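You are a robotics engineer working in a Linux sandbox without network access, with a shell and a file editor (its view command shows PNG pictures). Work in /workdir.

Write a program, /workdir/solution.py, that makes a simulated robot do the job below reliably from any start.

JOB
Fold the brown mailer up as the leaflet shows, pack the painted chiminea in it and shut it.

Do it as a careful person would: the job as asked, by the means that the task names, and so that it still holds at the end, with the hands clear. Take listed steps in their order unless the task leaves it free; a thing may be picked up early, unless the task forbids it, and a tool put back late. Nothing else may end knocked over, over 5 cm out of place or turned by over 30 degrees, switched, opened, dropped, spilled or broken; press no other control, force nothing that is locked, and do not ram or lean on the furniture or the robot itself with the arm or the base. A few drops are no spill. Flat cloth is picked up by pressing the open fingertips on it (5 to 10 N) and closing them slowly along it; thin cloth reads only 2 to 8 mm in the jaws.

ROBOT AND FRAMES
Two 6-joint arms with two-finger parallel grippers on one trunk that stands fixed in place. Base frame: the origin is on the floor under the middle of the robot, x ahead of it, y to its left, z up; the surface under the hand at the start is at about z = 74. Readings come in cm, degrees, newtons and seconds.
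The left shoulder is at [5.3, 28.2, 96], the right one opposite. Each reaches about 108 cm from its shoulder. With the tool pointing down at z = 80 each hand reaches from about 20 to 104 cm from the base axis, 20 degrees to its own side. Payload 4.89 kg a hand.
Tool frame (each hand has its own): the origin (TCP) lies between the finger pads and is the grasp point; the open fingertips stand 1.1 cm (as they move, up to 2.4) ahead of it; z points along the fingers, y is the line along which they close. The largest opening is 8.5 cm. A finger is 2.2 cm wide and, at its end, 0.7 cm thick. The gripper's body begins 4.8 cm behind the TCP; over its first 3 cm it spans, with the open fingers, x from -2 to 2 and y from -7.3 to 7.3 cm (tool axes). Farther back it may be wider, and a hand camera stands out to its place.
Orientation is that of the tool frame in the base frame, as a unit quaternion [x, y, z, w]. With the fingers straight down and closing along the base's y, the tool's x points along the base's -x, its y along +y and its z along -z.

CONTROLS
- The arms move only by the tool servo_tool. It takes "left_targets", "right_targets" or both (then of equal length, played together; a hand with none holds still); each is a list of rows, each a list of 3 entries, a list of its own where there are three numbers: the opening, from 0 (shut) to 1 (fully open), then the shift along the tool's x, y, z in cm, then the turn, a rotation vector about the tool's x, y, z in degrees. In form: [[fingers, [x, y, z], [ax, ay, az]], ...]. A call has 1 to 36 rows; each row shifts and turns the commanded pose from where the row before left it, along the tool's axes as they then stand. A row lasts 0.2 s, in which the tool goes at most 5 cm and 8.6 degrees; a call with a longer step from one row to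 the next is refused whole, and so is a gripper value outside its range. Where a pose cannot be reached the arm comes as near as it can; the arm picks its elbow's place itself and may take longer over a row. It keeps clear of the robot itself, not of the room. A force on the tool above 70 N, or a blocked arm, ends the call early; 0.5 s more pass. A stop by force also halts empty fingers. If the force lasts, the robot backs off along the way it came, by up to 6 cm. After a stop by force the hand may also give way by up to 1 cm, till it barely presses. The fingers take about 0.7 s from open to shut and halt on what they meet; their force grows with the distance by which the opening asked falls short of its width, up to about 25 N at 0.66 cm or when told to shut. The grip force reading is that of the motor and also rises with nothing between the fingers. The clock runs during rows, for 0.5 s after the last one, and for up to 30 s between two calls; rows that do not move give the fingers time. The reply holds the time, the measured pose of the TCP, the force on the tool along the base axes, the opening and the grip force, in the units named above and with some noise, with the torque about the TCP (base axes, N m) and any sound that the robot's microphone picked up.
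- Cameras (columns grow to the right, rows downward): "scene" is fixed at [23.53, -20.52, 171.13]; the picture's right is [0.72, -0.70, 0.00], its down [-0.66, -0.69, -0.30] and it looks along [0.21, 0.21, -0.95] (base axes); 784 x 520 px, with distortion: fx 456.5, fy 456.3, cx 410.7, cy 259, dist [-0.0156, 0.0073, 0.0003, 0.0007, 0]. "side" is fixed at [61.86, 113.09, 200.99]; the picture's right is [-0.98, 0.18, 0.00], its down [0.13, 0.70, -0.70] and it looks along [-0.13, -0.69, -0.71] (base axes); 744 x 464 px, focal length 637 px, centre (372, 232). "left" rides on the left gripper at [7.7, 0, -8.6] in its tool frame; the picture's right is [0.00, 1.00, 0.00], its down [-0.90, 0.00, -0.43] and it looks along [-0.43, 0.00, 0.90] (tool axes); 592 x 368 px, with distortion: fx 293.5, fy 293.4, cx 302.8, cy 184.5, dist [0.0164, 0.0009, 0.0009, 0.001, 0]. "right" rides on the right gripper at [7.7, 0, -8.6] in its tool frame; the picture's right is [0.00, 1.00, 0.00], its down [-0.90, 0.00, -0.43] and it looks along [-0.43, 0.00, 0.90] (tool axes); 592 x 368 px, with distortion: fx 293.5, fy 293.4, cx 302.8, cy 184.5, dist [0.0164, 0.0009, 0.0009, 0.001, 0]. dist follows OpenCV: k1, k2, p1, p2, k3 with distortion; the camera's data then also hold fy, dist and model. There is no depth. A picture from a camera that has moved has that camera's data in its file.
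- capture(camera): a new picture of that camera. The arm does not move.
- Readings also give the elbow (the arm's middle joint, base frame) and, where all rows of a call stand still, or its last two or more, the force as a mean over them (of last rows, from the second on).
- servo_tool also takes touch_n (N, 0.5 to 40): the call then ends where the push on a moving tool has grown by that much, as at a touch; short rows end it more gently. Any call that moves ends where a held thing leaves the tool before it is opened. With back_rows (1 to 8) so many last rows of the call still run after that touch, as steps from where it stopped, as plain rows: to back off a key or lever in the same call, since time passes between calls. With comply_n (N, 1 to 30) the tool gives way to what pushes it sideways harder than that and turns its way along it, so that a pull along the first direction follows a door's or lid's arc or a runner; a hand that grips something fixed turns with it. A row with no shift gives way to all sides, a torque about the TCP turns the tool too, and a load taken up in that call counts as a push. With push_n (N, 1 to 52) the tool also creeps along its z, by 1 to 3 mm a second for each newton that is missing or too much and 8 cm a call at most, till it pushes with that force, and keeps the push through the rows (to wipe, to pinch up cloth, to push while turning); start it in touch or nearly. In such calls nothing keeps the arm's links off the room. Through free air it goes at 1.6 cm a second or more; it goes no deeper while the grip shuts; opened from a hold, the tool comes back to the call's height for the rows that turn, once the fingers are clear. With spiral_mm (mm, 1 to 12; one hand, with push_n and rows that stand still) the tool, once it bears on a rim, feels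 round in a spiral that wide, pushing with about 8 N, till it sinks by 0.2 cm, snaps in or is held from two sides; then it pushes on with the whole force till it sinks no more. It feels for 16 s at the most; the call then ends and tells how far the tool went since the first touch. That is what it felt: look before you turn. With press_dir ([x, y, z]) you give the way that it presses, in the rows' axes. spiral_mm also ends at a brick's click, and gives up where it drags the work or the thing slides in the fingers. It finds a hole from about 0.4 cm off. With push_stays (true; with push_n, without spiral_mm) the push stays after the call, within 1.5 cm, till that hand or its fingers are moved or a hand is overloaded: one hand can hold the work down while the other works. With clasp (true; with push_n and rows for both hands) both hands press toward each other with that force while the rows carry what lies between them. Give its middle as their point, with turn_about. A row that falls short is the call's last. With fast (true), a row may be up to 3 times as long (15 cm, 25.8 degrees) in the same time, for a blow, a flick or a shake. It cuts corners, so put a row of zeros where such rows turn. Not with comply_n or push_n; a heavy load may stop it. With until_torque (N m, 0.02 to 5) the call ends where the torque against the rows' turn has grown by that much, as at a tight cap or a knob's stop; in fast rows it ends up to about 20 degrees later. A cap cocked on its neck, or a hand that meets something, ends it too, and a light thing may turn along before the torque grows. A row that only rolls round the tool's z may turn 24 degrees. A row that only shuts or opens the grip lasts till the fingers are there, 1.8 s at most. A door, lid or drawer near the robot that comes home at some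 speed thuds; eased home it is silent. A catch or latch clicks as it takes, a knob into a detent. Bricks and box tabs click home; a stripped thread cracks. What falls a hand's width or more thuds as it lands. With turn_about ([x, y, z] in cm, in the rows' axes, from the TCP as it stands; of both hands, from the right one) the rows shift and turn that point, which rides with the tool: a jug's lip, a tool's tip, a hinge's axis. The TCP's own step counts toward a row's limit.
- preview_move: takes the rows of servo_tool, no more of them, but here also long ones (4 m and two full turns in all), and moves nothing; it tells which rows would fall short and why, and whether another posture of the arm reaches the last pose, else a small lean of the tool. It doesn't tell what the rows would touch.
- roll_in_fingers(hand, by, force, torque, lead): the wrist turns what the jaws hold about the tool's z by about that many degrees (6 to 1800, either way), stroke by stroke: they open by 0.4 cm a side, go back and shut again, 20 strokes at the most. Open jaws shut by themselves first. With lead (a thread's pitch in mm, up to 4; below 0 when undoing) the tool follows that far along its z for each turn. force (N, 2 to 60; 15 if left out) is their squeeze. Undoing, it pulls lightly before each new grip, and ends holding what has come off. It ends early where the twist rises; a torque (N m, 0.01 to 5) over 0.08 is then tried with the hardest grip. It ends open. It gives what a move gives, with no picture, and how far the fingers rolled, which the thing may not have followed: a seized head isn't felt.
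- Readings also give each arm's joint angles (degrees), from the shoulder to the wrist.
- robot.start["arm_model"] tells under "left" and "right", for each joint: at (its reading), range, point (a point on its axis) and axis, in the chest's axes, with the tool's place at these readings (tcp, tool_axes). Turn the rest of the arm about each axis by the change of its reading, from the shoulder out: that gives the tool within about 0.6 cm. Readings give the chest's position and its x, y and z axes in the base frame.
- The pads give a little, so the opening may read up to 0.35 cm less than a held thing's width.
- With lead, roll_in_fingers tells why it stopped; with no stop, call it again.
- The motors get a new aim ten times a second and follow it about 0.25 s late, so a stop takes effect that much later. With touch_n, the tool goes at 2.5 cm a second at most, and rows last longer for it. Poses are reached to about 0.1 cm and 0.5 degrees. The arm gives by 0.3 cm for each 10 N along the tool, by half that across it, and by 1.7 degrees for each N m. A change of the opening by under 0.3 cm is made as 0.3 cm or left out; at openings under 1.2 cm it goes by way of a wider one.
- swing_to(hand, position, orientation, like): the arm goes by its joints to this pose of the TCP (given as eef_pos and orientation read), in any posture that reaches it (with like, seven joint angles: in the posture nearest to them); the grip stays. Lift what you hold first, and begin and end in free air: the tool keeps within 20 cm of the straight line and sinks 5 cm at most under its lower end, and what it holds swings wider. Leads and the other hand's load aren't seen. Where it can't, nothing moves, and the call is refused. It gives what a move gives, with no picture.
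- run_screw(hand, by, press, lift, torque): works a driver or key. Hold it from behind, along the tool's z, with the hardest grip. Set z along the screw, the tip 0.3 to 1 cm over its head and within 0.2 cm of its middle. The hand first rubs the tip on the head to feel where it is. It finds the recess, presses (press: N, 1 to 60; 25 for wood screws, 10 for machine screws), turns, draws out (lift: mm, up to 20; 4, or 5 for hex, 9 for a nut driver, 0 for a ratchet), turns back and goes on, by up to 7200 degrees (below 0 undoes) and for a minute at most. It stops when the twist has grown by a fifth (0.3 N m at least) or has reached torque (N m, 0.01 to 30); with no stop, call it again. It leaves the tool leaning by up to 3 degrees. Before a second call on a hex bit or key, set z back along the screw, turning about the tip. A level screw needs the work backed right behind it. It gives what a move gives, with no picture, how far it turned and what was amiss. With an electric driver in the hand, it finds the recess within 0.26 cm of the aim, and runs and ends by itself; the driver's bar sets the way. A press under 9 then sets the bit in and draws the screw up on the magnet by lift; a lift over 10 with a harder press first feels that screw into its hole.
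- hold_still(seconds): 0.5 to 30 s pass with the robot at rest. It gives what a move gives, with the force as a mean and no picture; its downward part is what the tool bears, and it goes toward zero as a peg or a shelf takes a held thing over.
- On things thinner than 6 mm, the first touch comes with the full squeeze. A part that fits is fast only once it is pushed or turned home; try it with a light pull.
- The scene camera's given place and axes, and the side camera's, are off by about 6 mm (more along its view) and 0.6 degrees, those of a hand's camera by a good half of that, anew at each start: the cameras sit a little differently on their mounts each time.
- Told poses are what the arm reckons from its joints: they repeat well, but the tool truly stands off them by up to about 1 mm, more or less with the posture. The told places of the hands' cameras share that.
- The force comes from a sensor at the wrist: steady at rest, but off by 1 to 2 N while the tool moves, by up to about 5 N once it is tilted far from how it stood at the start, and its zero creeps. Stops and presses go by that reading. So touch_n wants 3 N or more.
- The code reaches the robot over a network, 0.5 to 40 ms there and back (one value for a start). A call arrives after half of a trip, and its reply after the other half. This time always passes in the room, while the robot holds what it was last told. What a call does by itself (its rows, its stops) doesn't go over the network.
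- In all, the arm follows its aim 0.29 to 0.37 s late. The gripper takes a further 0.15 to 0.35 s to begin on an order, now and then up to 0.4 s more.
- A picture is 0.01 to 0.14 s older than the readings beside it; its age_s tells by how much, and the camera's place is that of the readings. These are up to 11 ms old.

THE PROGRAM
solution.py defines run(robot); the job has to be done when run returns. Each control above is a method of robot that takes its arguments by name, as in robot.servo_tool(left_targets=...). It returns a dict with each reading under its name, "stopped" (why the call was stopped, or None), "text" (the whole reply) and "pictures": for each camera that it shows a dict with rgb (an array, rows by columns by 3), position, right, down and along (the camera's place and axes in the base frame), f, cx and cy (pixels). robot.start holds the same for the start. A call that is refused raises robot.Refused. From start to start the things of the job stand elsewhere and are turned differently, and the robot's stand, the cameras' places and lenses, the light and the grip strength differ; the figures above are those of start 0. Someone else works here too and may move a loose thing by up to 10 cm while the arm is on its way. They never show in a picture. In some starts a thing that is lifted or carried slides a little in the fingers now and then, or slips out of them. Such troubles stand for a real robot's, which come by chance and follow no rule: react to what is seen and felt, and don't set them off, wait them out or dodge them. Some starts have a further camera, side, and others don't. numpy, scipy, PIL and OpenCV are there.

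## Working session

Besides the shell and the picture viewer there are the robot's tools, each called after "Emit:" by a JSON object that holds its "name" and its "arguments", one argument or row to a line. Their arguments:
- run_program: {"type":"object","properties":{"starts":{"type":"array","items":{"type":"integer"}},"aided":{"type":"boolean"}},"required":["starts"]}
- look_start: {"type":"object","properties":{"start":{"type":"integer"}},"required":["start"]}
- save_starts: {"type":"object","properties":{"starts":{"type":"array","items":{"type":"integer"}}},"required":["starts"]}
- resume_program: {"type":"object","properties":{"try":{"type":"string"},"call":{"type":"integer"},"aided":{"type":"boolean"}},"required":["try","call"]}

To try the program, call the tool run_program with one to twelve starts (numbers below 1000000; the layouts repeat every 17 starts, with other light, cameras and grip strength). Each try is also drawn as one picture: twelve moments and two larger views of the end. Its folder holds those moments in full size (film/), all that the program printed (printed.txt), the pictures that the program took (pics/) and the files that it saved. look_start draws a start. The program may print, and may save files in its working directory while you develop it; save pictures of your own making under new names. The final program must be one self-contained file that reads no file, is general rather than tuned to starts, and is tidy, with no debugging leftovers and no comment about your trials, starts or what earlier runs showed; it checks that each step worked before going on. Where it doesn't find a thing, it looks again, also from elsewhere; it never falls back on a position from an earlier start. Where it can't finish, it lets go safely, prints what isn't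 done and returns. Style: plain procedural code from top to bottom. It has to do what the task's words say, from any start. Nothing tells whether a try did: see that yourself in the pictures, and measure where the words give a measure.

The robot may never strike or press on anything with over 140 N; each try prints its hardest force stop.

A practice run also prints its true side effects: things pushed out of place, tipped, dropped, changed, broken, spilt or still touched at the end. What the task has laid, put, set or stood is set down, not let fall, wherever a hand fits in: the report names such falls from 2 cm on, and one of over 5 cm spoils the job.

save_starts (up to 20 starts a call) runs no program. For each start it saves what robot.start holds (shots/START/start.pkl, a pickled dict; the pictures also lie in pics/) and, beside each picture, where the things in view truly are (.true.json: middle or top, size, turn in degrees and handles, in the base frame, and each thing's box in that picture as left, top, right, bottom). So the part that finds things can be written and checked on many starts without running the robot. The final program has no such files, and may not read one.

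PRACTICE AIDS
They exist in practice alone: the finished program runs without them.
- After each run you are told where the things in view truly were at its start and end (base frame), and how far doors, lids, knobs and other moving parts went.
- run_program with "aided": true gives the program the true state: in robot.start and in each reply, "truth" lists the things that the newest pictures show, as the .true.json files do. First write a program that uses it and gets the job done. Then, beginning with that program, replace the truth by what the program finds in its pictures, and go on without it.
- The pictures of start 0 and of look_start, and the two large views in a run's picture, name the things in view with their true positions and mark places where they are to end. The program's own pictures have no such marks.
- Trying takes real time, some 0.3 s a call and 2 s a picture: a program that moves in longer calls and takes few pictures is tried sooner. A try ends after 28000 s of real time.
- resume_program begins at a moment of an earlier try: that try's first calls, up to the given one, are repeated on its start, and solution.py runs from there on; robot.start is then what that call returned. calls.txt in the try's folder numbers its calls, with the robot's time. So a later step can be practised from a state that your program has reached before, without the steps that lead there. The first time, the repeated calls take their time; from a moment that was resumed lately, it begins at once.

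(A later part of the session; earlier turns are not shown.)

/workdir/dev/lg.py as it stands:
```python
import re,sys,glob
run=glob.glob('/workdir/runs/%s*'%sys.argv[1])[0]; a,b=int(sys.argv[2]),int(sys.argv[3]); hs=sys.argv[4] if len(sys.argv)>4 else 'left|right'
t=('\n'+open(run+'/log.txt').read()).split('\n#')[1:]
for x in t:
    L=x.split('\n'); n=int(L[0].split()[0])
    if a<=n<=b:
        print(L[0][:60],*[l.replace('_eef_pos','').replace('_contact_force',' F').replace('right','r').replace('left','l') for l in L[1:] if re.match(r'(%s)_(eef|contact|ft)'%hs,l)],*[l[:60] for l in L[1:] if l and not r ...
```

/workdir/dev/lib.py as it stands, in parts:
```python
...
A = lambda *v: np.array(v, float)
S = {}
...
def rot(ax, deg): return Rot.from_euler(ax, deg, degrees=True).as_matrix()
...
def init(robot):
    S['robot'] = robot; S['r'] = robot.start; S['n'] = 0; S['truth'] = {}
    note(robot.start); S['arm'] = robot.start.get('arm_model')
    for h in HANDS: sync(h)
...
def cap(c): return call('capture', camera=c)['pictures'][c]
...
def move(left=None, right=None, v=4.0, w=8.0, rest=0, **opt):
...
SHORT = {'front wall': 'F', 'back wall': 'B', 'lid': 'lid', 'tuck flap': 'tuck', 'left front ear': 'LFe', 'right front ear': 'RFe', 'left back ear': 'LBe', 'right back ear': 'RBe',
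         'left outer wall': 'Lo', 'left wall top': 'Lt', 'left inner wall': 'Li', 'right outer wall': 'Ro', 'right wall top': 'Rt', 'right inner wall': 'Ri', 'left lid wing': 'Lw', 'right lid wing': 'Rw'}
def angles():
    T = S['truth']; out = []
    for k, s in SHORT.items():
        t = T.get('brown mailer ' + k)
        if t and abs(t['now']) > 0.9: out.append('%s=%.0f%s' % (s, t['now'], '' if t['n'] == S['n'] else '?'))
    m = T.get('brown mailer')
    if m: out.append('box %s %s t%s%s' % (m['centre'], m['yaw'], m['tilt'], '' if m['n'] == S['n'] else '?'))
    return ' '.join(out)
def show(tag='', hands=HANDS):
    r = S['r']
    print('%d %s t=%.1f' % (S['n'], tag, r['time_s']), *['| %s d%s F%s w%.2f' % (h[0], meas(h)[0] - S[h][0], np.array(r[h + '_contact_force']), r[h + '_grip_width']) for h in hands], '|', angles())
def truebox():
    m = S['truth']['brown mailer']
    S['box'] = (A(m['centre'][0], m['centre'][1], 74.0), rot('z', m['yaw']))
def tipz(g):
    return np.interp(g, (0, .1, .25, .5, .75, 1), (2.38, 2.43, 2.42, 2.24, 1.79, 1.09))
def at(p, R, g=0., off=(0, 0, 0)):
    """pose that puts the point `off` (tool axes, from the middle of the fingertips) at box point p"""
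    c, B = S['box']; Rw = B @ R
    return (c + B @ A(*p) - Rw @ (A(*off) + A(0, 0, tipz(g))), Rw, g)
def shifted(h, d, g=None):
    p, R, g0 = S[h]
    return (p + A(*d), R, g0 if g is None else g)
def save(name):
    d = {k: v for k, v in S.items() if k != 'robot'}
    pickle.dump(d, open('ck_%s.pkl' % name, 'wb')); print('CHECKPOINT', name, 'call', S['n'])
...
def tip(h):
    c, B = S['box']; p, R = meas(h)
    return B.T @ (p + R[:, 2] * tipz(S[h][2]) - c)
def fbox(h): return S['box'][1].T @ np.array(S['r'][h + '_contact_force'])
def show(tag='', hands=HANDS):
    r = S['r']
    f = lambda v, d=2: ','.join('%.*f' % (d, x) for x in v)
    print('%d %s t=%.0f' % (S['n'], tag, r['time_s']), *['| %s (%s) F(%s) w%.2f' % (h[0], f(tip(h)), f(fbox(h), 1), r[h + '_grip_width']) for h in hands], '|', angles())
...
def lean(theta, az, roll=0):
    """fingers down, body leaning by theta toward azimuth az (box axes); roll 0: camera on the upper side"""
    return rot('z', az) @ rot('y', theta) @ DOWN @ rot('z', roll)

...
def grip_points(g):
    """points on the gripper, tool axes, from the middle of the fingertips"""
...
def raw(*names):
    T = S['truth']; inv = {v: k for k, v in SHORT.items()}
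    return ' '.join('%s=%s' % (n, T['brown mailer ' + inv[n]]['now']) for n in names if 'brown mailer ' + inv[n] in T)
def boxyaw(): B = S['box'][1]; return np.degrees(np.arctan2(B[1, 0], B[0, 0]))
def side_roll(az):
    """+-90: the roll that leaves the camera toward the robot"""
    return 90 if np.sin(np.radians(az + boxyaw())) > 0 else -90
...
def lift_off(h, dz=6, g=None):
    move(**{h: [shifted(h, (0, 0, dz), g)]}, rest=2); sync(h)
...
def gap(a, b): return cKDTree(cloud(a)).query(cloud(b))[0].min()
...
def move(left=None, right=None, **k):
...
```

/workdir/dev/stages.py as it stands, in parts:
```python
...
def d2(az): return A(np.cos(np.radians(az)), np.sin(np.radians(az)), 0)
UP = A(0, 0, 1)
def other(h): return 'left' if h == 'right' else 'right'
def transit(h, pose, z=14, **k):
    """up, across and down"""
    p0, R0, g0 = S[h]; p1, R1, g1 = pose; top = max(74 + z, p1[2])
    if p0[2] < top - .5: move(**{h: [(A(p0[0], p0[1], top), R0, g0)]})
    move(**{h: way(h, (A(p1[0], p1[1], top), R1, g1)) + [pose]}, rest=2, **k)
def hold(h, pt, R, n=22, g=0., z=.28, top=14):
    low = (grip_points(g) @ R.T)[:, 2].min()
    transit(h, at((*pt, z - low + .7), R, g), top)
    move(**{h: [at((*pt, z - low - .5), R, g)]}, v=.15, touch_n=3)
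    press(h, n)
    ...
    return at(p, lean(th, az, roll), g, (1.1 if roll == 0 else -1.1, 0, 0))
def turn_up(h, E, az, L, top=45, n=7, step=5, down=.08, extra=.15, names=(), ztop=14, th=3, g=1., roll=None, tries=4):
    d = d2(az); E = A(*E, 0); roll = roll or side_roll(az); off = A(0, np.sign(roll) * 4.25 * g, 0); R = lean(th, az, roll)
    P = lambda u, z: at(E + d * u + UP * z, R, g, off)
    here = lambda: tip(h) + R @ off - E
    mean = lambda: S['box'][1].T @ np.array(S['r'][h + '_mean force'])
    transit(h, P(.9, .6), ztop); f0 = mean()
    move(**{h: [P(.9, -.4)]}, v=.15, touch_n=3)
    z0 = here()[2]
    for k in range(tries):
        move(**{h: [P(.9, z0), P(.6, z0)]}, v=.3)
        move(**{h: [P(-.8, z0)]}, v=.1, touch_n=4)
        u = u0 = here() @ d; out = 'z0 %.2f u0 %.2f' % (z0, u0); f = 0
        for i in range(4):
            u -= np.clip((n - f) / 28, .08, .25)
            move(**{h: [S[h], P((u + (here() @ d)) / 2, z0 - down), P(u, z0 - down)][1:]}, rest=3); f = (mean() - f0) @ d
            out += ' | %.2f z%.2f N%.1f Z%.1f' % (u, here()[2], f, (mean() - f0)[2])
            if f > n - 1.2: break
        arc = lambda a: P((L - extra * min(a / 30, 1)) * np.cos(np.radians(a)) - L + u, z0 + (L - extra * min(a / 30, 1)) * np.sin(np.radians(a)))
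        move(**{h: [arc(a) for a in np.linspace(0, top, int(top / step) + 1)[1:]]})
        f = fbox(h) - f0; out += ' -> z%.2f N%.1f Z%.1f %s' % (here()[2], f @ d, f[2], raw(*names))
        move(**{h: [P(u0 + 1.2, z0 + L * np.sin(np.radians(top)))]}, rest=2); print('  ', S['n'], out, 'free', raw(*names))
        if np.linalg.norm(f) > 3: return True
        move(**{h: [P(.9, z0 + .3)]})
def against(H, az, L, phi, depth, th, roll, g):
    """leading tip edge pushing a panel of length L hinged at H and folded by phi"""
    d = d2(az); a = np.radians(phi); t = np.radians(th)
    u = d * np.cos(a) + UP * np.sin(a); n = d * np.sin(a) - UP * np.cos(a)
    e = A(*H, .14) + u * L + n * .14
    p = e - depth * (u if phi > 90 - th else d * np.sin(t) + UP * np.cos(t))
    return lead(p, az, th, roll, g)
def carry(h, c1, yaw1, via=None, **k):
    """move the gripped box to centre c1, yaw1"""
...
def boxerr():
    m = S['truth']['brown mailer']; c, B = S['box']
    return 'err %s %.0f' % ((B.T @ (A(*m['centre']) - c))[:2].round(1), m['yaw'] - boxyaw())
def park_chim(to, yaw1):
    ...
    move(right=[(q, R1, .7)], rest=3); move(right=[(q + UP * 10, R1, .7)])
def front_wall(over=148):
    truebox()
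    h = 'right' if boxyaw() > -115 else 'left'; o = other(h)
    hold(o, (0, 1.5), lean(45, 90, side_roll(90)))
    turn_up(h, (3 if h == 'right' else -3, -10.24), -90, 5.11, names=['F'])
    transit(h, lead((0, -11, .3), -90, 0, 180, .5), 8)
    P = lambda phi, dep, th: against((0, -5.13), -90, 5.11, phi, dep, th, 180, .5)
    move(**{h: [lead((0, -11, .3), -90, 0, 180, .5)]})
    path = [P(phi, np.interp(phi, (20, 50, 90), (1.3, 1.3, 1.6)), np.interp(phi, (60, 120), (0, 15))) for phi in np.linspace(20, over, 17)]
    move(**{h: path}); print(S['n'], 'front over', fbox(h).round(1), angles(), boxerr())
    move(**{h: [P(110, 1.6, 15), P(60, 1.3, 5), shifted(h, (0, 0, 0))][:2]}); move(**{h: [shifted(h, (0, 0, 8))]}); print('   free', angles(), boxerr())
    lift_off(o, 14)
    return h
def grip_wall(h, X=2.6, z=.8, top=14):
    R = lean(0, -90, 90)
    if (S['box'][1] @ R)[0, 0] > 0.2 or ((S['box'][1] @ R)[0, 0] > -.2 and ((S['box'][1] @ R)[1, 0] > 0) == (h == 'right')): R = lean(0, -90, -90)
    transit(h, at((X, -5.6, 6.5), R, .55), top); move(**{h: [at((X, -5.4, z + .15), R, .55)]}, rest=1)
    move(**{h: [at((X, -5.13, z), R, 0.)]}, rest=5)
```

```bash
cd /workdir
cat > dev/boxm.py <<'E'
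from lib import *
def _hinge(M, p, axis, deg):
    R = Rot.from_rotvec(A(*axis) * np.radians(deg)).as_matrix(); p = A(*p, .14); T = np.eye(4); T[:3, :3] = R; T[:3, 3] = p - R @ p
    return M @ T
def panels(**a):
    g = lambda k: a.get(k, 0); I = np.eye(4); out = {}
    rect = lambda x0, x1, y0, y1: [(x0, y0), (x1, y0), (x1, y1), (x0, y1)]
    F = _hinge(I, (0, -5.13), (-1, 0, 0), g('F')); B = _hinge(I, (0, 5.13), (1, 0, 0), g('B'))
    L = _hinge(B, (0, 10.24), (1, 0, 0), g('lid')); T = _hinge(L, (0, 20.19), (1, 0, 0), g('tuck'))
    out['floor'] = (I, rect(-8.33, 8.33, -5.13, 5.13)); out['F'] = (F, rect(-7.97, 7.97, -10.24, -5.13)); out['B'] = (B, rect(-7.97, 7.97, 5.13, 10.24))
    out['lid'] = (L, rect(-7.2, 7.2, 10.24, 20.19)); out['tuck'] = (T, [(-6.7, 20.19), (6.7, 20.19), (6.7, 22.8), (6.1, 24.1), (4.8, 24.6), (-4.8, 24.6), (-6.1, 24.1), (-6.7, 22.8)])
    for n, s in (('R', 1), ('L', -1)):
        m = lambda P: [(s * x, y) for x, y in P]; ax = (0, -s, 0)
        for w, M, t in (('F', F, -1), ('B', B, 1)):
            out[n + w + 'e'] = (_hinge(M, (s * 7.97, 0), ax, g(n + w + 'e')), m([(7.97, 5.5 * t), (12.85, 5.5 * t), (12.85, 8.6 * t), (10.3, 10 * t), (7.97, 10 * t)]))
        out[n + 'w'] = (_hinge(L, (s * 7.2, 0), ax, g(n + 'w')), m([(7.2, 10.3), (9, 10.8), (10.6, 12.2), (11.45, 14.5), (11.45, 17.9), (7.2, 19.4)]))
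        O = _hinge(I, (s * 8.33, 0), ax, g(n + 'o')); Tp = _hinge(O, (s * 13.43, 0), ax, g(n + 't')); In = _hinge(Tp, (s * 14.11, 0), ax, g(n + 'i'))
        out[n + 'o'] = (O, m(rect(8.33, 13.43, -5.3, 5.3))); out[n + 't'] = (Tp, m(rect(13.43, 14.11, -5.2, 5.2))); out[n + 'i'] = (In, m([(14.11, -4.9), (19.1, -4.6), (19.1, 4.6), (14.11, 4.9)]))
    return out
def pdist(P, M, poly):
    Q = (P - M[:3, 3]) @ M[:3, :3] - A(0, 0, .14); V = np.array(poly); W = np.roll(V, -1, 0); e = W - V
    r = Q[:, None, :2] - V; t = np.clip((r * e).sum(2) / (e * e).sum(1), 0, 1); d = np.linalg.norm(r - t[..., None] * e, axis=2).min(1)
    cr = e[:, 0] * r[..., 1] - e[:, 1] * r[..., 0]; d[(cr >= 0).all(1) | (cr <= 0).all(1)] = 0
    return np.hypot(d, Q[:, 2]) - .14
def bcloud(pose):
    c, B = S['box']; p, R, g = pose; g = round(g, 2)
    return ((grip_points(g) + A(0, 0, tipz(g))) @ R.T + p - c) @ B
def clear(pose, lim=1., **a):
    P = bcloud(pose); d = {k: pdist(P, *v).min() for k, v in panels(**a).items()}; d['table'] = P[:, 2].min()
    return ' '.join('%s:%.2f' % kv for kv in d.items() if kv[1] < lim)
def now():
    T = S['truth']; return {s: T['brown mailer ' + k]['now'] for k, s in SHORT.items() if 'brown mailer ' + k in T}
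def draw(poses, name='/tmp/a.png', views=((0, 2), (1, 2), (0, 1)), sc=14, **a):
    ims = []
    for i, j in views:
        im = np.full((36 * sc, 44 * sc, 3), 255, np.uint8); oj = 33 if j == 2 else 18
        px = lambda Q: np.column_stack([(Q[:, i] + 22) * sc, (oj - Q[:, j]) * sc]).astype(np.int32)
        for k, (M, poly) in panels(**a).items():
            cv2.polylines(im, [px(np.column_stack([poly, np.full(len(poly), .14)]) @ M[:3, :3].T + M[:3, 3])], True, (30, 90, 150), 1, cv2.LINE_AA)
        for pose, col in zip(poses, ((200, 0, 0), (0, 140, 0), (0, 0, 200), (0, 0, 0))):
            for u in px(bcloud(pose)): cv2.circle(im, tuple(map(int, u)), 0, col)
        ims.append(im)
    cv2.imwrite(name, np.hstack(ims))
E
python3 - <<'E'
s=open('/workdir/dev/stages.py').read()
i=s.index('def turn_up'); j=s.index('def against')
s=s[:i]+'''def mean(h): return S['box'][1].T @ np.array(S['r'].get(h + '_mean force', S['r'][h + '_contact_force']))
def pad(p, az, th=3, g=1., roll=None):
    """outer finger's inner tip edge at p"""
    roll = roll or side_roll(az)
    return at(p, lean(th, az, roll), g, (0, np.sign(roll) * 4.25 * g, 0))
def turn_up(h, E, az, L, top=90, n=7, first=33, names=(), ztop=14, roll=None, tries=4):
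    d = d2(az); E = A(*E, 0); roll = roll or side_roll(az)
    P = lambda u, z: pad(E + d * u + UP * z, az, 3, 1., roll)
    here = lambda: tip(h) + lean(3, az, roll) @ A(0, np.sign(roll) * 4.25, 0) - E
    sn = lambda a: np.sin(np.radians(a)); cs = lambda a: np.cos(np.radians(a))
    transit(h, P(.9, .6), ztop); f0 = mean(h)
    move(**{h: [P(.9, -.4)]}, v=.15, touch_n=3)
    z0 = here()[2]
    for k in range(tries):
        u = .55; f = 0; out = 'z0 %.2f' % z0
        move(**{h: [P(.9, z0), P(u, z0 - .08)]})
        for i in range(9):
            u -= np.clip((n - f) / 25, .08, .25)
            move(**{h: [P(u, z0 - .08)]}, rest=3); f = (mean(h) - f0) @ d
            if f > n - 1.2: break
        out += ' u %.2f N%.1f' % (u, f)
        arc = lambda a: P((L - a / 150) * cs(a) - L + u, z0 + (L - a / 150) * sn(a))
        move(**{h: [arc(a) for a in np.linspace(0, first, 7)[1:]]})
        f = fbox(h) - f0; out += ' -> z%.2f N%.1f Z%.1f %s' % (here()[2], f @ d, f[2], raw(*names))
        move(**{h: [P(u + .3, z0 + L * sn(first)), P(u + 1.2, z0 + L * sn(first)), P(.9, z0 + .3)]}, rest=2); print('  ', S['n'], out, 'free', raw(*names))
        if np.linalg.norm(f) > 2.5: break
    else: return None
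    a0 = 9; path = [P(u + (L * cs(a) - L) + np.interp(a, (30, 90), (0, .4)), z0 + .1 + L * (sn(a) - sn(a0)) - np.interp(a, (45, 90), (0, .8))) for a in np.linspace(a0, top, int((top - a0) / 5))]
    move(**{h: [P(u + .3, z0 + .1)] + path}, rest=2); print('  ', S['n'], 'second', here().round(2), (fbox(h) - f0).round(1), raw(*names), boxerr())
    return u + .25
'''+s[j:]
i=s.index('def front_wall'); j=s.index('def grip_wall')
s=s[:i]+'''def back(p, az, th, roll=None):
    """shut fingers, the leading corner of their tip at p"""
    roll = roll or side_roll(az)
    return at(p, lean(th, az, roll), 0., (0, -np.sign(roll) * .85, -.2))
def front_wall(over=150):
    truebox()
    h = 'right' if boxyaw() > -115 else 'left'; o = other(h); s = 1 if h == 'right' else -1
    hold(o, (-s, 2.5), lean(45, 90, side_roll(90)), 26)
    turn_up(h, (3 * s, -10.24), -90, 5.11, names=['F'])
    B = lambda phi, r, th: back(A(3 * s, -5.13, .14) + rot('x', -phi) @ A(0, -r, -.14), -90, th)
    p, R, g = S[h]
    move(**{h: [pad((3 * s, -9.6, 3.2), -90), pad((3 * s, -9.6, 6), -90)]}); print('   free', raw('F'))
    move(**{h: [back((3 * s, -9.4, 6), -90, 3)] * 5 + [back((3 * s, -9.4, 2), -90, 3)]})
    path = [back((3 * s, -8.7, 2), -90, 3), back((3 * s, -7.2, 3.1), -90, 3)] + [B(phi, 3.9, np.interp(phi, (90, 130), (5, 12))) for phi in np.linspace(85, over, 9)]
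    move(**{h: path}, rest=2); print(S['n'], 'front over', fbox(h).round(1), angles(), boxerr())
    move(**{h: path[-2:1:-2] + [back((3 * s, -6.8, 4), -90, 3), back((3 * s, -6.8, 8), -90, 3)]}); print('   free', angles(), boxerr())
    lift_off(o, 14)
    return h
'''+s[j:]
open('/workdir/dev/stages.py','w').write(s)
E
cat > /tmp/t.py <<'E'
import sys; sys.path.insert(0,'/workdir/dev')
from stages import *; from boxm import *
for yaw in (-79,-100,-150,20):
    S['box']=(A(40,10,74),rot('z',yaw)); s=1 if yaw>-115 else -1
    H=at((-s,2.5,.9),lean(45,90,side_roll(90)))
    B = lambda phi, r, th: back(A(3 * s, -5.13, .14) + rot('x', -phi) @ A(0, -r, -.14), -90, th)
    print(yaw,gap(H,pad((3*s,-5.3,3.6),-90)),gap(H,B(150,3.9,12)),clear(B(150,3.9,12),F=150),clear(B(90,3.9,5),F=90))
draw([H,pad((3*s,-5.3,3.6),-90),B(150,3.9,12)],F=150)
E
python3 /tmp/t.py
```

```text
-79 2.8972555024435125 4.934124435065736 F:-0.06 F:-0.14
-100 2.8446577605132557 4.934124435065736 F:-0.06 F:-0.14
-150 2.89725550244352 4.934124435065742 F:-0.06 F:-0.14
20 2.8972555024435067 4.934124435065735 F:-0.06 F:-0.14
```

View /tmp/a.png

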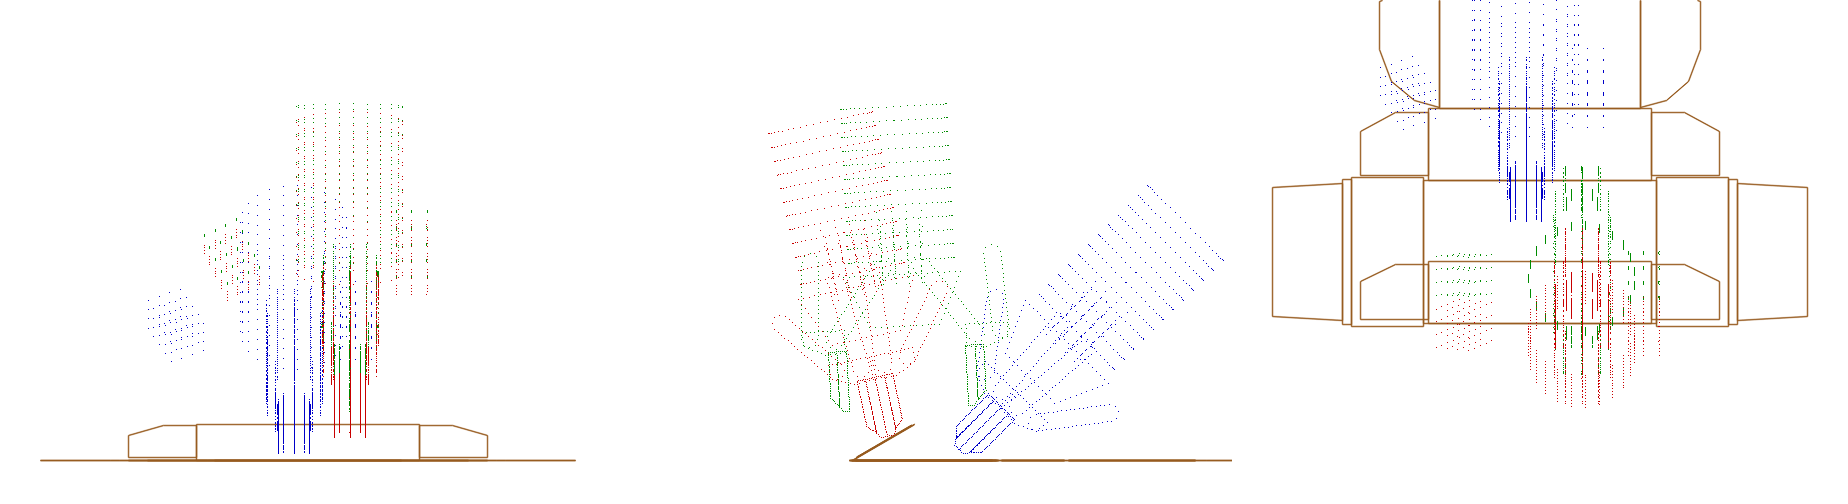

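```bash
cd /workdir; python3 - <<'E'
s=open('/workdir/dev/stages.py').read()
i=s.index('def back('); j=s.index('def grip_wall')
s=s[:i]+'''def wallpt(X, Y, sgn, phi, r, out=.14):
    """point on the outer face of a wall hinged at Y that lay toward sgn*Y when flat"""
    a = np.radians(phi)
    return A(X, Y + sgn * (r * np.cos(a) + out * np.sin(a)), .14 + r * np.sin(a) - out * np.cos(a))
def front_wall(over=150):
    truebox()
    h = 'right' if boxyaw() > -115 else 'left'; o = other(h); s = 1 if h == 'right' else -1; X = 3 * s
    hold(o, (-1.5 * s, 2.8), lean(50, 90, side_roll(90)), 26)
    turn_up(h, (X, -10.24), -90, 5.11, names=['F'])
    path = [pad(wallpt(X, -5.13, -1, phi, np.interp(phi, (90, 120), (3.6, 3.9))), -90, np.interp(phi, (100, 150), (3, 10))) for phi in np.linspace(90, over, 9)]
    move(**{h: path}, rest=2); print(S['n'], 'front over', fbox(h).round(1), angles(), boxerr())
    move(**{h: path[::-1] + [pad((X, -6.4, 3.6), -90)]}); print('   free', angles(), boxerr())
    R = lean(0, -90, side_roll(-90))
    move(**{h: [at((X, -6.4 + 4.25 * g, 3.6), R, g) for g in (1, .85, .7, .55, .4, .3)] + [at((X, -5.2, 1), R, .3)]}, rest=2)
    move(**{h: [at((X, -5.13, 1), R, 0.)]}, rest=4); show('gripped', [h])
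    lift_off(o, 14)
    return h
def lid_up(over=150):
    truebox(); X = -2
    hold('right', (2.5, 12.3), lean(50, -90, side_roll(-90)), 26)
    turn_up('left', (X, 24.6), 90, 4.41, names=['B', 'lid', 'tuck'])
    R = lean(0, 90, side_roll(90))
    move(left=[at((X, 20.4 - 4.25 * g, 2.), R, g) for g in (1, .85, .7, .55, .4, .25, .1)] + [at((X, 20.19, 1.5), R, 0.)], rest=4); show('tuck gripped', ['left'])
    lift_off('right', 8); hold('right', (16, 0), lean(35, 0, 0), 20); show('flap', ['right'])
    save('tuck')
    def G(phi, g=0., dz=0, r=14.8):
        q = wallpt(X, 5.13, 1, phi, np.interp(phi, (0, 20), (15.06, r)), 0)
        return at(q + A(0, -4.25 * g, 1.35 + dz), R, g)
    for a, b in ((5, 30), (35, 60), (65, 90)):
        move(left=[G(phi) for phi in np.arange(a, b + 1, 5)]); show('lid', ['left'])
    move(left=[G(90, g) for g in (.15, .3, .45, .6, .75, .9, 1, 1, 1)] + [G(90, 1., -3.3)], rest=2); show('open', ['left'])
    path = [pad(wallpt(X, 5.13, 1, phi, 12.8), 90, np.interp(phi, (90, 130), (0, 10))) for phi in np.linspace(95, over + 4, 12)]
    move(left=path, rest=2); show('over', ['left'])
    move(left=path[::-1] + [pad((X, 9, 13), 90), pad((X, 9, 22), 90)]); show('free', ['left'])
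    lift_off('right', 14)
'''+s[j:]
open('/workdir/dev/stages.py','w').write(s)
E
cat > /tmp/t.py <<'E'
import sys; sys.path.insert(0,'/workdir/dev')
from stages import *; from boxm import *
for yaw in (-79,-100,-150,20):
    S['box']=(A(40,10,74),rot('z',yaw)); s=1 if yaw>-115 else -1; X=3*s
    H=at((-1.5*s,2.8,.9),lean(50,90,side_roll(90)))
    path = [pad(wallpt(X, -5.13, -1, phi, np.interp(phi, (90, 120), (3.6, 3.9))), -90, np.interp(phi, (100, 150), (3, 10))) for phi in np.linspace(90, 150, 9)]
    print(yaw,[round(gap(H,p),1) for p in path],clear(path[-1],F=150),clear(H))
E
python3 /tmp/t.py
cat > solution.py <<'E'
import sys; sys.path.insert(0,'/workdir/dev')
from stages import *
def run(robot):
    init(robot)
    park_chim((50,-22),0)
    h=front_wall()
    move(left=[shifted('left',(0,12,3))])
    carry(h,(31.5,12),-90); show('carried',[h]); print(boxerr())
    move(**{h:[shifted(h,(0,0,0),.4)]},rest=3); lift_off(h,10)
    save('a'); cap('side')
    lid_up()
    save('b'); cap('side')
E
```

```text
-79 [np.float64(3.6), np.float64(3.5), np.float64(3.3), np.float64(3.0), np.float64(2.7), np.float64(2.4), np.float64(2.2), np.float64(2.0), np.float64(1.8)] F:-0.00 floor:0.27 B:0.64 table:0.55
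-100 [np.float64(3.9), np.float64(3.6), np.float64(3.2), np.float64(2.9), np.float64(2.5), np.float64(2.2), np.float64(2.0), np.float64(1.8), np.float64(1.7)] F:-0.00 floor:0.27 B:0.64 table:0.55
-150 [np.float64(3.6), np.float64(3.5), np.float64(3.3), np.float64(3.0), np.float64(2.7), np.float64(2.4), np.float64(2.2), np.float64(2.0), np.float64(1.8)] F:-0.00 floor:0.27 B:0.64 table:0.55
20 [np.float64(3.6), np.float64(3.5), np.float64(3.3), np.float64(3.0), np.float64(2.7), np.float64(2.4), np.float64(2.2), np.float64(2.0), np.float64(1.8)] F:0.00 floor:0.27 B:0.64 table:0.55
```

Emit:
{"name": "run_program", "arguments": {
  "starts": [16],
  "aided": true
}}

```text
start 16: the program ran to its end; ended at 140 s after 66 calls; force stops 0; side effects: none; picture: runs/033_start16/film.png
truly, at the start (base frame, cm): brown mailer middle [30.9, 16.0, 74.1], turned -79.0 degrees; painted chiminea middle [38.6, -10.2, 75.3], turned -70.0 degrees; brown mailer inside top [31.3, 16.1, 74.3], turned -79.0 degrees; mailer leaflet middle [70.3, 26.6, 87.3], turned -94.0 degrees; brown mailer right lid wing middle [47.6, 10.0, 74.1], turned to 0.0 degrees (shut 90.0, open 0.0); brown mailer right back ear middle [40.2, 7.4, 74.1], turned to 0.0 degrees (shut 90.0, open 0.0); brown mailer right inner wall middle [33.9, -0.3, 74.1], turned to 0.0 degrees (shut 90.0, open 0.0); brown mailer right wall top middle [33.4, 2.5, 74.1], turned to -0.0 degrees (shut 90.0, open 0.0); brown mailer left lid wing middle [44.3, 27.7, 74.1], turned to 0.0 degrees (shut 90.0, open 0.0); brown mailer right outer wall middle [32.9, 5.3, 74.1], turned to -0.0 degrees (shut 90.0, open 0.0); brown mailer tuck flap middle [52.9, 20.2, 74.1], turned to -0.0 degrees (shut 90.0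, open 0.0); brown mailer lid middle [45.9, 18.8, 74.1], turned to -0.0 degrees (shut 90.0, open 0.0); brown mailer left back ear middle [36.4, 27.5, 74.1], turned to 0.0 degrees (shut 90.0, open 0.0); brown mailer back wall middle [38.5, 17.5, 74.1], turned to -0.0 degrees (shut 90.0, open 0.0); brown mailer right front ear middle [25.3, 4.6, 74.1], turned to -0.0 degrees (shut 90.0, open 0.0); brown mailer left inner wall middle [27.8, 32.3, 74.1], turned to -0.0 degrees (shut 90.0, open 0.0)
truly, at the end (base frame, cm): brown mailer middle [31.4, 12.0, 74.2], turned -89.0 degrees; painted chiminea middle [50.0, -23.2, 75.3], turned 0.0 degrees; brown mailer inside top [31.8, 12.0, 74.3], turned -89.0 degrees; brown mailer tuck flap middle [42.0, 12.2, 88.5], turned to 41.9 degrees (shut 90.0, open 0.0); brown mailer right lid wing middle [42.1, 3.1, 81.8], turned to 0.5 degrees (shut 90.0, open 0.0); brown mailer right inner wall middle [31.6, -4.6, 74.1], turned to 0.4 degrees (shut 90.0, open 0.0); brown mailer right wall top middle [31.6, -1.8, 74.2], turned to -0.4 degrees (shut 90.0, open 0.0); brown mailer right front ear middle [25.6, 1.7, 76.4], turned to -0.8 degrees (shut 90.0, open 0.0); brown mailer lid middle [41.9, 12.2, 81.8], turned to 44.8 degrees (shut 90.0, open 0.0); brown mailer right outer wall middle [31.5, 1.1, 74.2], turned to 0.0 degrees (shut 90.0, open 0.0); brown mailer right back ear middle [38.7, 1.9, 75.5], turned to 0.8 degrees (shut 90.0, open 0.0); brown mailer left lid wing middle [41.8, 21.2, 81.8], turned to 0.3 degrees (shut 90.0, open 0.0); brown mailer back wall middle [38.7, 12.1, 75.5], turned to 32.4 degrees (shut 90.0, open 0.0); brown mailer front wall middle [25.5, 11.9, 76.6], turned to 72.8 degrees (shut 90.0, open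 0.0); brown mailer left back ear middle [38.4, 22.3, 75.4], turned to 0.2 degrees (shut 90.0, open 0.0); brown mailer left front ear middle [25.3, 22.2, 76.4], turned to -0.8 degrees (shut 90.0, open 0.0)
truly, parts that move: brown mailer right lid wing turns from 90 (shut) to 0 (open) degrees: 0 at the start, 0 to 0.5 on the way, 0.5 at the end; brown mailer right back ear turns from 90 (shut) to 0 (open) degrees: 0 at the start, 0 to 0.8 on the way, 0.8 at the end; brown mailer right inner wall turns from 90 (shut) to 0 (open) degrees: 0 at the start, 0 to 0.5 on the way, 0.4 at the end; brown mailer right wall top turns from 90 (shut) to 0 (open) degrees: -0 at the start, -0.4 to -0 on the way, -0.4 at the end; brown mailer left lid wing turns from 90 (shut) to 0 (open) degrees: 0 at the start, 0 to 0.3 on the way, 0.3 at the end; brown mailer right outer wall turns from 90 (shut) to 0 (open) degrees: -0 at the start, -0 to 0.3 on the way, 0 at the end; brown mailer tuck flap turns from 90 (shut) to 0 (open) degrees: -0 at the start, -2 to 89.3 on the way, 41.9 at the end; brown mailer lid turns from 90 (shut) to 0 (open) degrees: -0 at the start, -0.1 to 87.4 on the way, 44.8 at the end
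chim grip 3.4
   19 z0 0.03 u -0.23 N7.5 -> z2.65 N0.9 Z-0.2 F=6.3 free F=6.3
   28 z0 0.03 u -0.54 N6.3 -> z2.56 N8.3 Z0.1 F=37.1 free F=13.5
   29 second [-0.02  5.11  3.7 ] [ 0.5 -4.9  2.1] F=87.4 err [0.  0.2] 0
30 front over [ 1.1 -5.6  7.8] F=140 LFe=-10 RFe=-10 box [31.2, 16.0, 74.1] -79.0 t0 err [0.1 0.3] 0
   free F=73 box [31.2, 16.0, 74.1] -79.0 t0 err [0.1 0.3] 0
33 gripped t=70 | r (2.97,-4.94,1.00) F(-2.2,4.6,-0.5) w0.26 | F=89 box [31.1, 16.0, 74.1] -79.0 t0
36 carried t=75 | r (2.97,-5.12,1.00) F(-0.3,0.5,-0.2) w0.26 | F=90 box [31.5, 12.0, 74.2] -90.0 t0
err [0. 0.] -0
CHECKPOINT a call 38
   51 z0 -0.02 u -0.14 N6.9 -> z2.28 N9.5 Z0.3 B=0.1 lid=0.2 tuck=30.6 free B=0.1 lid=0.1 tuck=9.4
   52 second [ 0.03 -4.03  3.07] [-0.9  3.2  1.3] B=0.1 lid=0.1 tuck=83.8 err [ 0.1 -0.1] 1
53 tuck gripped t=111 | l (-2.05,20.07,2.01) F(-4.2,-3.6,11.4) w0.33 | F=73 tuck=89 box [31.4, 11.9, 74.2] -89.0 t0
58 flap t=122 | r (16.05,0.06,0.88) F(0.8,-1.9,19.5) w0.00 | F=73 tuck=89 box [31.5, 12.0, 74.2] -90.0 t0
CHECKPOINT tuck call 58
59 lid t=124 | l (-2.04,18.02,9.39) F(-2.0,2.8,-0.5) w0.33 | F=73 B=20 lid=14 tuck=56 box [31.4, 12.0, 74.2] -89.0 t0
60 lid t=126 | l (-2.00,12.65,14.88) F(-1.3,3.5,1.3) w0.33 | F=73 B=51 lid=12 tuck=27 box [31.4, 12.0, 74.2] -89.0 t0
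61 lid t=128 | l (-1.92,5.26,17.01) F(-1.6,2.1,5.0) w0.33 | F=73 B=82 lid=10 tuck=-2 box [31.4, 12.0, 74.1] -89.0 t0
62 open t=131 | l (-1.82,0.94,13.75) F(1.8,0.5,6.0) w8.65 | F=73 B=50 lid=51 tuck=75 box [31.4, 12.0, 74.1] -89.0 t0
63 over t=134 | l (-1.88,-10.52,7.28) F(-0.6,-0.4,1.4) w8.51 | F=73 B=76 lid=87 tuck=50 box [31.4, 12.0, 74.1] -89.0 t0
64 free t=138 | l (-1.91,4.86,22.86) F(-0.1,-0.5,-0.1) w8.51 | F=73 B=32 lid=45 tuck=42 box [31.4, 12.0, 74.1] -89.0 t0
CHECKPOINT b call 65
```

```bash
cd /workdir; python3 - <<'E'
s=open('/workdir/dev/stages.py').read()
i=s.index('def front_wall'); j=s.index('def grip_wall')
s=s[:i]+'''def shut(p, az, th, roll=None):
    """shut fingers, the leading corner of their tip at p"""
    roll = roll or side_roll(az)
    return at(p, lean(th, az, roll), 0., (0, -np.sign(roll) * .55, 0))
def front_wall():
    truebox()
    h = 'right' if boxyaw() > -115 else 'left'; o = other(h); s = 1 if h == 'right' else -1; X = 3 * s
    hold(o, (-1.5 * s, 2.8), lean(50, 90, side_roll(90)), 26)
    turn_up(h, (X, -10.24), -90, 5.11, names=['F'])
    R = lean(0, -90, side_roll(-90))
    move(**{h: [at((X, -5.3 + 4.25 * g, 2.5), R, g) for g in (1, .85, .7, .55, .4, .25, .1)] + [at((X, -5.0, 1.5), R, 0.)]}, rest=4); show('gripped', [h])
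    lift_off(o, 14)
    return h
def lid_up():
    truebox(); X = -2
    hold('right', (2.5, 12.3), lean(50, -90, side_roll(-90)), 26)
    turn_up('left', (X, 24.6), 90, 4.41, names=['B', 'lid', 'tuck'])
    R = lean(0, 90, side_roll(90))
    move(left=[at((X, 20.4 - 4.25 * g, 2.), R, g) for g in (1, .85, .7, .55, .4, .25, .1)] + [at((X, 20.19, 1.9), R, 0.)], rest=4); show('tuck gripped', ['left'])
    lift_off('right', 8); hold('right', (16, 0), lean(35, 0, 0), 26); show('flap', ['right'])
    save('tuck')
def lid_over(X=-2):
    R = lean(0, 90, side_roll(90))
    G = lambda phi, g=0.: at(wallpt(X, 5.13, 1, phi, np.interp(phi, (0, 20), (15.06, 14.85)), 0) + A(0, 0, 1.8), R, g)
    move(left=[G(phi) for phi in np.arange(5, 101, 5)]); show('lid', ['left'])
    move(left=[G(phi) for phi in np.arange(95, 54, -10)] + [G(55, .6)] * 5 + [shifted('left', (0, 0, 0))][:0] + [at((X, 13.6, 21), R, .6)], rest=2); show('free', ['left'])
    X = 2; path = [shut(wallpt(X, 5.13, 1, phi, r), 90, th) for phi, r, th in
        ((40, 13, 3), (50, 13, 3), (60, 13, 3), (70, 12.5, 3), (80, 12, 3), (90, 11, 5), (100, 9, 8), (110, 6.5, 10), (120, 4.2, 12), (130, 4.1, 12), (140, 4.1, 12), (150, 4.1, 12), (160, 4.1, 10), (170, 4.1, 8), (180, 4.1, 5))]
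    move(left=[shut((X, 17, 21), 90, 3), shut((X, 17, 9), 90, 3)] + path[:5]); show('80', ['left'])
    move(left=path[5:9]); show('120', ['left'])
    move(left=path[9:12]); show('150', ['left'])
    move(left=path[12:], rest=2); show('180', ['left']); cap('side')
    move(left=path[-2:7:-1] + [shut((X, 11, 5), 90, 10), shut((X, 13, 20), 90, 3)], v=2.5); show('free', ['left'])
    lift_off('right', 14)
def front_over(h='left'):
    truebox(); o = other(h); s = 1 if o == 'right' else -1; X = 3 * s
    hold(o, (16 * s, 0), lean(35, 90 - 90 * s, 0), 26)
    path = [shut((X, -9.4, 1.6), -90, 5), shut((X, -7.6, 2.9), -90, 5)] + [shut(wallpt(X, -5.13, -1, phi, 4.1), -90, 12) for phi in range(90, 181, 10)]
    transit(h, path[0], 10)
    move(**{h: path}, rest=2); show('front over', [h]); cap('side')
    move(**{h: path[-2:1:-1] + [shut((X, -6.5, 4.2), -90, 12), shut((X, -6.5, 9), -90, 3)]}); show('free', [h])
    lift_off(o, 14)
'''+s[j:]
i=s.index('def grip_wall')
s=s[:i]+'''def grip_wall(h, X=2.6, top=14):
    R = lean(0, -90, side_roll(-90))
    transit(h, at((X, -6.3, 1.2), R, .8), top)
    move(**{h: [at((X, -6.3, .7), R, .8), at((X, -5.9, .7), R, .6), at((X, -5.5, .7), R, .4), at((X, -5.13, .7), R, .2), at((X, -5.13, .7), R, 0.)]}, rest=5)
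def let_go(h):
    move(**{h: [shifted(h, (0, 0, 0), .7)]}, rest=3); lift_off(h, 9)
'''
open('/workdir/dev/stages.py','w').write(s)
E
cat > solution.py <<'E'
import sys; sys.path.insert(0,'/workdir/dev')
from stages import *
def run(robot):
    init(robot)
    park_chim((50,-22),0)
    h=front_wall()
    move(left=[shifted('left',(0,12,3))])
    carry(h,(31.5,12),-90); show('carried',[h]); print(boxerr())
    let_go(h)
    lid_up()
    lid_over()
    save('a'); cap('side')
    move(left=[shifted('left',(0,16,0))])
    truebox(); grip_wall('right'); show('gripped',['right']); carry('right',(43,12),-90); print(boxerr()); let_go('right')
    move(right=[shifted('right',(0,-15,3))])
    front_over()
    save('b'); cap('side')
E
```

```text
(no output)
```

Emit:
{"name": "run_program", "arguments": {
  "starts": [16],
  "aided": true
}}

```text
start 16: the program ran to its end; ended at 166 s after 78 calls; force stops 0; side effects: none; picture: runs/034_start16/film.png
truly, at the start (base frame, cm): brown mailer middle [30.9, 16.0, 74.1], turned -79.0 degrees; painted chiminea middle [38.6, -10.2, 75.3], turned -70.0 degrees; brown mailer inside top [31.3, 16.1, 74.3], turned -79.0 degrees; mailer leaflet middle [70.3, 26.6, 87.3], turned -94.0 degrees; brown mailer right lid wing middle [47.6, 10.0, 74.1], turned to 0.0 degrees (shut 90.0, open 0.0); brown mailer right back ear middle [40.2, 7.4, 74.1], turned to 0.0 degrees (shut 90.0, open 0.0); brown mailer right inner wall middle [33.9, -0.3, 74.1], turned to 0.0 degrees (shut 90.0, open 0.0); brown mailer right wall top middle [33.4, 2.5, 74.1], turned to -0.0 degrees (shut 90.0, open 0.0); brown mailer left lid wing middle [44.3, 27.7, 74.1], turned to 0.0 degrees (shut 90.0, open 0.0); brown mailer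 right outer wall middle [32.9, 5.3, 74.1], turned to -0.0 degrees (shut 90.0, open 0.0); brown mailer tuck flap middle [52.9, 20.2, 74.1], turned to -0.0 degrees (shut 90.0, open 0.0); brown mailer lid middle [45.9, 18.8, 74.1], turned to -0.0 degrees (shut 90.0, open 0.0); brown mailer left back ear middle [36.4, 27.5, 74.1], turned to 0.0 degrees (shut 90.0, open 0.0); brown mailer back wall middle [38.5, 17.5, 74.1], turned to -0.0 degrees (shut 90.0, open 0.0); brown mailer right front ear middle [25.3, 4.6, 74.1], turned to -0.0 degrees (shut 90.0, open 0.0); brown mailer left inner wall middle [27.8, 32.3, 74.1], turned to -0.0 degrees (shut 90.0, open 0.0)
truly, at the end (base frame, cm): brown mailer middle [32.9, 15.7, 74.2], turned -70.0 degrees; painted chiminea middle [50.0, -23.2, 75.3], turned 0.0 degrees; brown mailer inside top [33.3, 15.8, 74.3], turned -70.0 degrees; brown mailer front wall middle [25.7, 13.1, 74.4], turned to 5.6 degrees (shut 90.0, open 0.0); brown mailer right front ear middle [29.2, 3.5, 74.4], turned to -0.0 degrees (shut 90.0, open 0.0); brown mailer right outer wall middle [36.5, 5.4, 74.2], turned to 0.0 degrees (shut 90.0, open 0.0); brown mailer right inner wall middle [38.4, 0.1, 74.1], turned to 0.4 degrees (shut 90.0, open 0.0); brown mailer right wall top middle [37.5, 2.7, 74.2], turned to -0.4 degrees (shut 90.0, open 0.0); brown mailer left front ear middle [22.3, 22.8, 74.4], turned to -0.0 degrees (shut 90.0, open 0.0); brown mailer right back ear middle [43.0, 8.5, 75.5], turned to -0.4 degrees (shut 90.0, open 0.0); brown mailer back wall middle [39.7, 18.1, 75.6], turned to 34.2 degrees (shut 90.0, open 0.0); brown mailer right lid wing middle [48.7, 11.7, 79.9], turned to 0.6 degrees (shut 90.0, open 0.0); brown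 mailer left outer wall middle [29.2, 26.0, 74.2], turned to 0.3 degrees (shut 90.0, open 0.0); brown mailer left wall top middle [28.3, 28.7, 74.2], turned to -0.0 degrees (shut 90.0, open 0.0); brown mailer lid middle [45.6, 20.2, 79.8], turned to -0.7 degrees (shut 90.0, open 0.0); brown mailer left back ear middle [36.2, 27.7, 75.5], turned to 0.2 degrees (shut 90.0, open 0.0)
truly, parts that move: brown mailer right lid wing turns from 90 (shut) to 0 (open) degrees: 0 at the start, 0 to 0.7 on the way, 0.6 at the end; brown mailer right back ear turns from 90 (shut) to 0 (open) degrees: 0 at the start, -0.4 to 0.7 on the way, -0.4 at the end; brown mailer right inner wall turns from 90 (shut) to 0 (open) degrees: 0 at the start, 0 to 0.5 on the way, 0.4 at the end; brown mailer right wall top turns from 90 (shut) to 0 (open) degrees: -0 at the start, -0.5 to -0 on the way, -0.4 at the end; brown mailer left lid wing turns from 90 (shut) to 0 (open) degrees: 0 at the start, 0 to 0.5 on the way, 0.4 at the end; brown mailer right outer wall turns from 90 (shut) to 0 (open) degrees: -0 at the start, -0 to 0.4 on the way, 0 at the end; brown mailer tuck flap turns from 90 (shut) to 0 (open) degrees: -0 at the start, -12.1 to 89.6 on the way, 19.2 at the end; brown mailer lid turns from 90 (shut) to 0 (open) degrees: -0 at the start, -0.7 to 9.4 on the way, -0.7 at the end
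chim grip 3.4
   19 z0 0.03 u -0.26 N7.1 -> z2.52 N9.1 Z-1.3 F=23.1 free F=4.9
   20 second [0.05 4.93 3.59] [-0.  -0.8 -0.4] F=6.0 err [0.  0.2] 0
21 gripped t=49 | r (3.04,-4.99,1.51) F(-0.5,0.2,0.1) w0.00 | F=6 box [31.1, 16.0, 74.1] -79.0 t0
24 carried t=54 | r (3.00,-4.98,1.45) F(0.0,0.7,-0.4) w0.00 | F=6 box [31.1, 16.0, 74.1] -79.0 t0
err [-4.  -0.4] 11
   #30 right hand out of reach, approached as far as the arm can: row 2 (row 2: the arm would meet the robot's body; short by 0.0 cm and 0.0 degrees)
   38 z0 -0.01 u -0.11 N6.6 -> z2.31 N-0.2 Z-0.2 B=0.0 lid=0.2 tuck=7.0 free B=0.0 lid=0.2 tuck=7.0
   45 z0 -0.01 u -0.30 N6.3 -> z2.35 N7.0 Z-0.7 B=0.0 lid=0.8 tuck=38.1 free B=-0.2 lid=0.2 tuck=14.4
   46 second [-0.04 -4.16  3.12] [-0.8  3.9  1.6] B=-0.1 lid=0.2 tuck=86.4 err [ 0.1 -0. ] 1
47 tuck gripped t=98 | l (-2.02,20.12,1.96) F(-0.9,0.3,1.0) w0.33 | F=6 tuck=90 box [31.1, 15.9, 74.2] -78.0 t0
52 flap t=109 | r (16.11,0.04,0.88) F(0.4,-3.3,25.3) w0.00 | F=6 tuck=90 box [31.1, 16.2, 74.2] -79.0 t0
CHECKPOINT tuck call 52
53 lid t=114 | l (-2.01,2.57,16.77) F(0.9,1.1,4.8) w0.33 | F=6 B=93 lid=9 tuck=-12 box [31.0, 16.2, 74.1] -79.0 t0
54 free t=117 | l (-2.10,13.59,21.05) F(0.6,0.3,-0.6) w5.05 | F=6 B=41 tuck=20 box [31.0, 16.2, 74.1] -79.0 t0
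55 80 t=120 | l (1.93,7.88,11.93) F(0.1,0.2,0.0) w0.00 | F=6 B=35 tuck=19 box [31.0, 16.2, 74.2] -79.0 t0
56 120 t=122 | l (2.01,3.73,3.88) F(-0.1,0.2,0.6) w0.00 | F=6 B=35 tuck=19 box [31.0, 16.2, 74.2] -79.0 t0
57 150 t=123 | l (1.96,2.17,2.32) F(1.4,0.1,0.7) w0.00 | F=6 B=35 tuck=19? box [31.0, 16.2, 74.2] -79.0 t0
58 180 t=124 | l (1.96,1.60,0.37) F(0.5,0.4,0.3) w0.00 | F=6 B=35 tuck=19? box [31.0, 16.2, 74.2] -79.0 t0
60 free t=129 | l (1.90,13.54,20.09) F(-0.0,0.5,-0.2) w0.00 | F=6 B=35 tuck=19 box [31.0, 16.2, 74.2] -79.0 t0
CHECKPOINT a call 61
65 gripped t=138 | r (2.56,-5.10,0.65) F(-0.1,-0.1,-0.3) w0.00 | F=6 B=35 tuck=19 box [31.0, 16.2, 74.1] -79.0 t0
err [ -4.3 -11.7] 13
74 front over t=161 | l (3.03,-1.57,0.35) F(-0.0,0.2,1.6) w0.00 | F=6 B=34 tuck=19? box [32.9, 15.7, 74.1] -70.0 t0
76 free t=164 | l (2.92,-7.07,9.11) F(0.3,0.1,-0.3) w0.00 | F=6 B=34 tuck=19? box [32.9, 15.7, 74.2] -70.0 t0
CHECKPOINT b call 77
```

```bash
cd /workdir; python3 - <<'E'
s=open('/workdir/dev/stages.py').read()
i=s.index('    for k in range(tries):'); j=s.index('def against')
s=s[:i]+'''    good = 0
    for k in range(tries):
        u = .55; f = 0; out = 'z0 %.2f' % z0
        move(**{h: [P(.9, z0), P(u, z0 - .08)]})
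        for i in range(9):
            u -= np.clip((n - f) / 25, .08, .25)
            move(**{h: [P(u, z0 - .08)]}, rest=3); f = (mean(h) - f0) @ d
            if f > n - 1.2: break
        out += ' u %.2f N%.1f' % (u, f); first = 45 if good else 36
        arc = lambda a: P((L - min(a, 30) / 150) * cs(a) - L + u, z0 + (L - min(a, 30) / 150) * sn(a))
        move(**{h: [arc(a) for a in np.linspace(0, first, first // 5 + 1)[1:]]})
        f = fbox(h) - f0; out += ' -> z%.2f N%.1f Z%.1f %s' % (here()[2], f @ d, f[2], raw(*names))
        good += np.linalg.norm(f) > 2
        if good == 2: print('  ', S['n'], out); break
        move(**{h: [P(u + .3, z0 + L * sn(first)), P(u + 1.2, z0 + L * sn(first)), P(.9, z0 + .3)]}, rest=2); print('  ', S['n'], out, 'free', raw(*names))
    else: return None
    move(**{h: [P(L * cs(a) - L + .1, z0 + L * .7) for a in np.linspace(55, top, 6)]}, rest=2); print('  ', S['n'], 'up', here().round(2), (fbox(h) - f0).round(1), raw(*names), boxerr())
    return u + .25
'''+s[j:]
s=s.replace("tries=4):","tries=6):")
s=s.replace("hold(o, (-1.5 * s, 2.8), lean(50, 90, side_roll(90)), 26)","hold(o, (-1.5 * s, .5), lean(50, 90, side_roll(90)), 26)")
s=s.replace("""    move(left=[G(phi) for phi in np.arange(5, 101, 5)]); show('lid', ['left'])
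    move(left=[G(phi) for phi in np.arange(95, 54, -10)] + [G(55, .6)] * 5 + [shifted('left', (0, 0, 0))][:0] + [at((X, 13.6, 21), R, .6)], rest=2); show('free', ['left'])""",
"""    move(left=[G(phi) for phi in np.arange(5, 101, 5)]); show('lid', ['left'])
    move(left=[G(phi) for phi in np.arange(90, 54, -10)] + [G(55, .6)] * 5 + [at((X, 15, 19), R, .6), at((X, 20, 19), R, 0.)], rest=2); show('free', ['left'])""")
s=s.replace("((40, 13, 3), (50, 13, 3), (60, 13, 3), (70, 12.5, 3), (80, 12, 3), (90, 11, 5), (100, 9, 8), (110, 6.5, 10), (120, 4.2, 12),","((40, 14, 25), (50, 14, 25), (60, 13.5, 25), (70, 13, 25), (80, 12, 25), (90, 11, 25), (100, 9, 25), (110, 6.5, 22), (120, 4.2, 18),")
s=s.replace("[shut((X, 17, 21), 90, 3), shut((X, 17, 9), 90, 3)]","[shut((X, 21.5, 16), 90, 20), shut((X, 20.5, 9.5), 90, 20)]")
open('/workdir/dev/stages.py','w').write(s)
E
cat > /tmp/t.py <<'E'
import sys; sys.path.insert(0,'/workdir/dev')
from stages import *; from boxm import *
for yaw in (-79,-100):
    S['box']=(A(40,10,74),rot('z',yaw)); s=1 if yaw>-115 else -1; X=3*s
    H=at((-1.5*s,.5,.9),lean(50,90,side_roll(90)))
    print(yaw,[round(gap(H,pad((X,y,z),-90)),1) for y,z in ((-10.3,0),(-8.5,3.5),(-6.5,3.5),(-5.1,3.5))])
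E
python3 /tmp/t.py
```

```text
-79 [np.float64(4.2), np.float64(3.9), np.float64(3.1), np.float64(1.9)]
-100 [np.float64(4.4), np.float64(4.2), np.float64(3.1), np.float64(1.8)]
```

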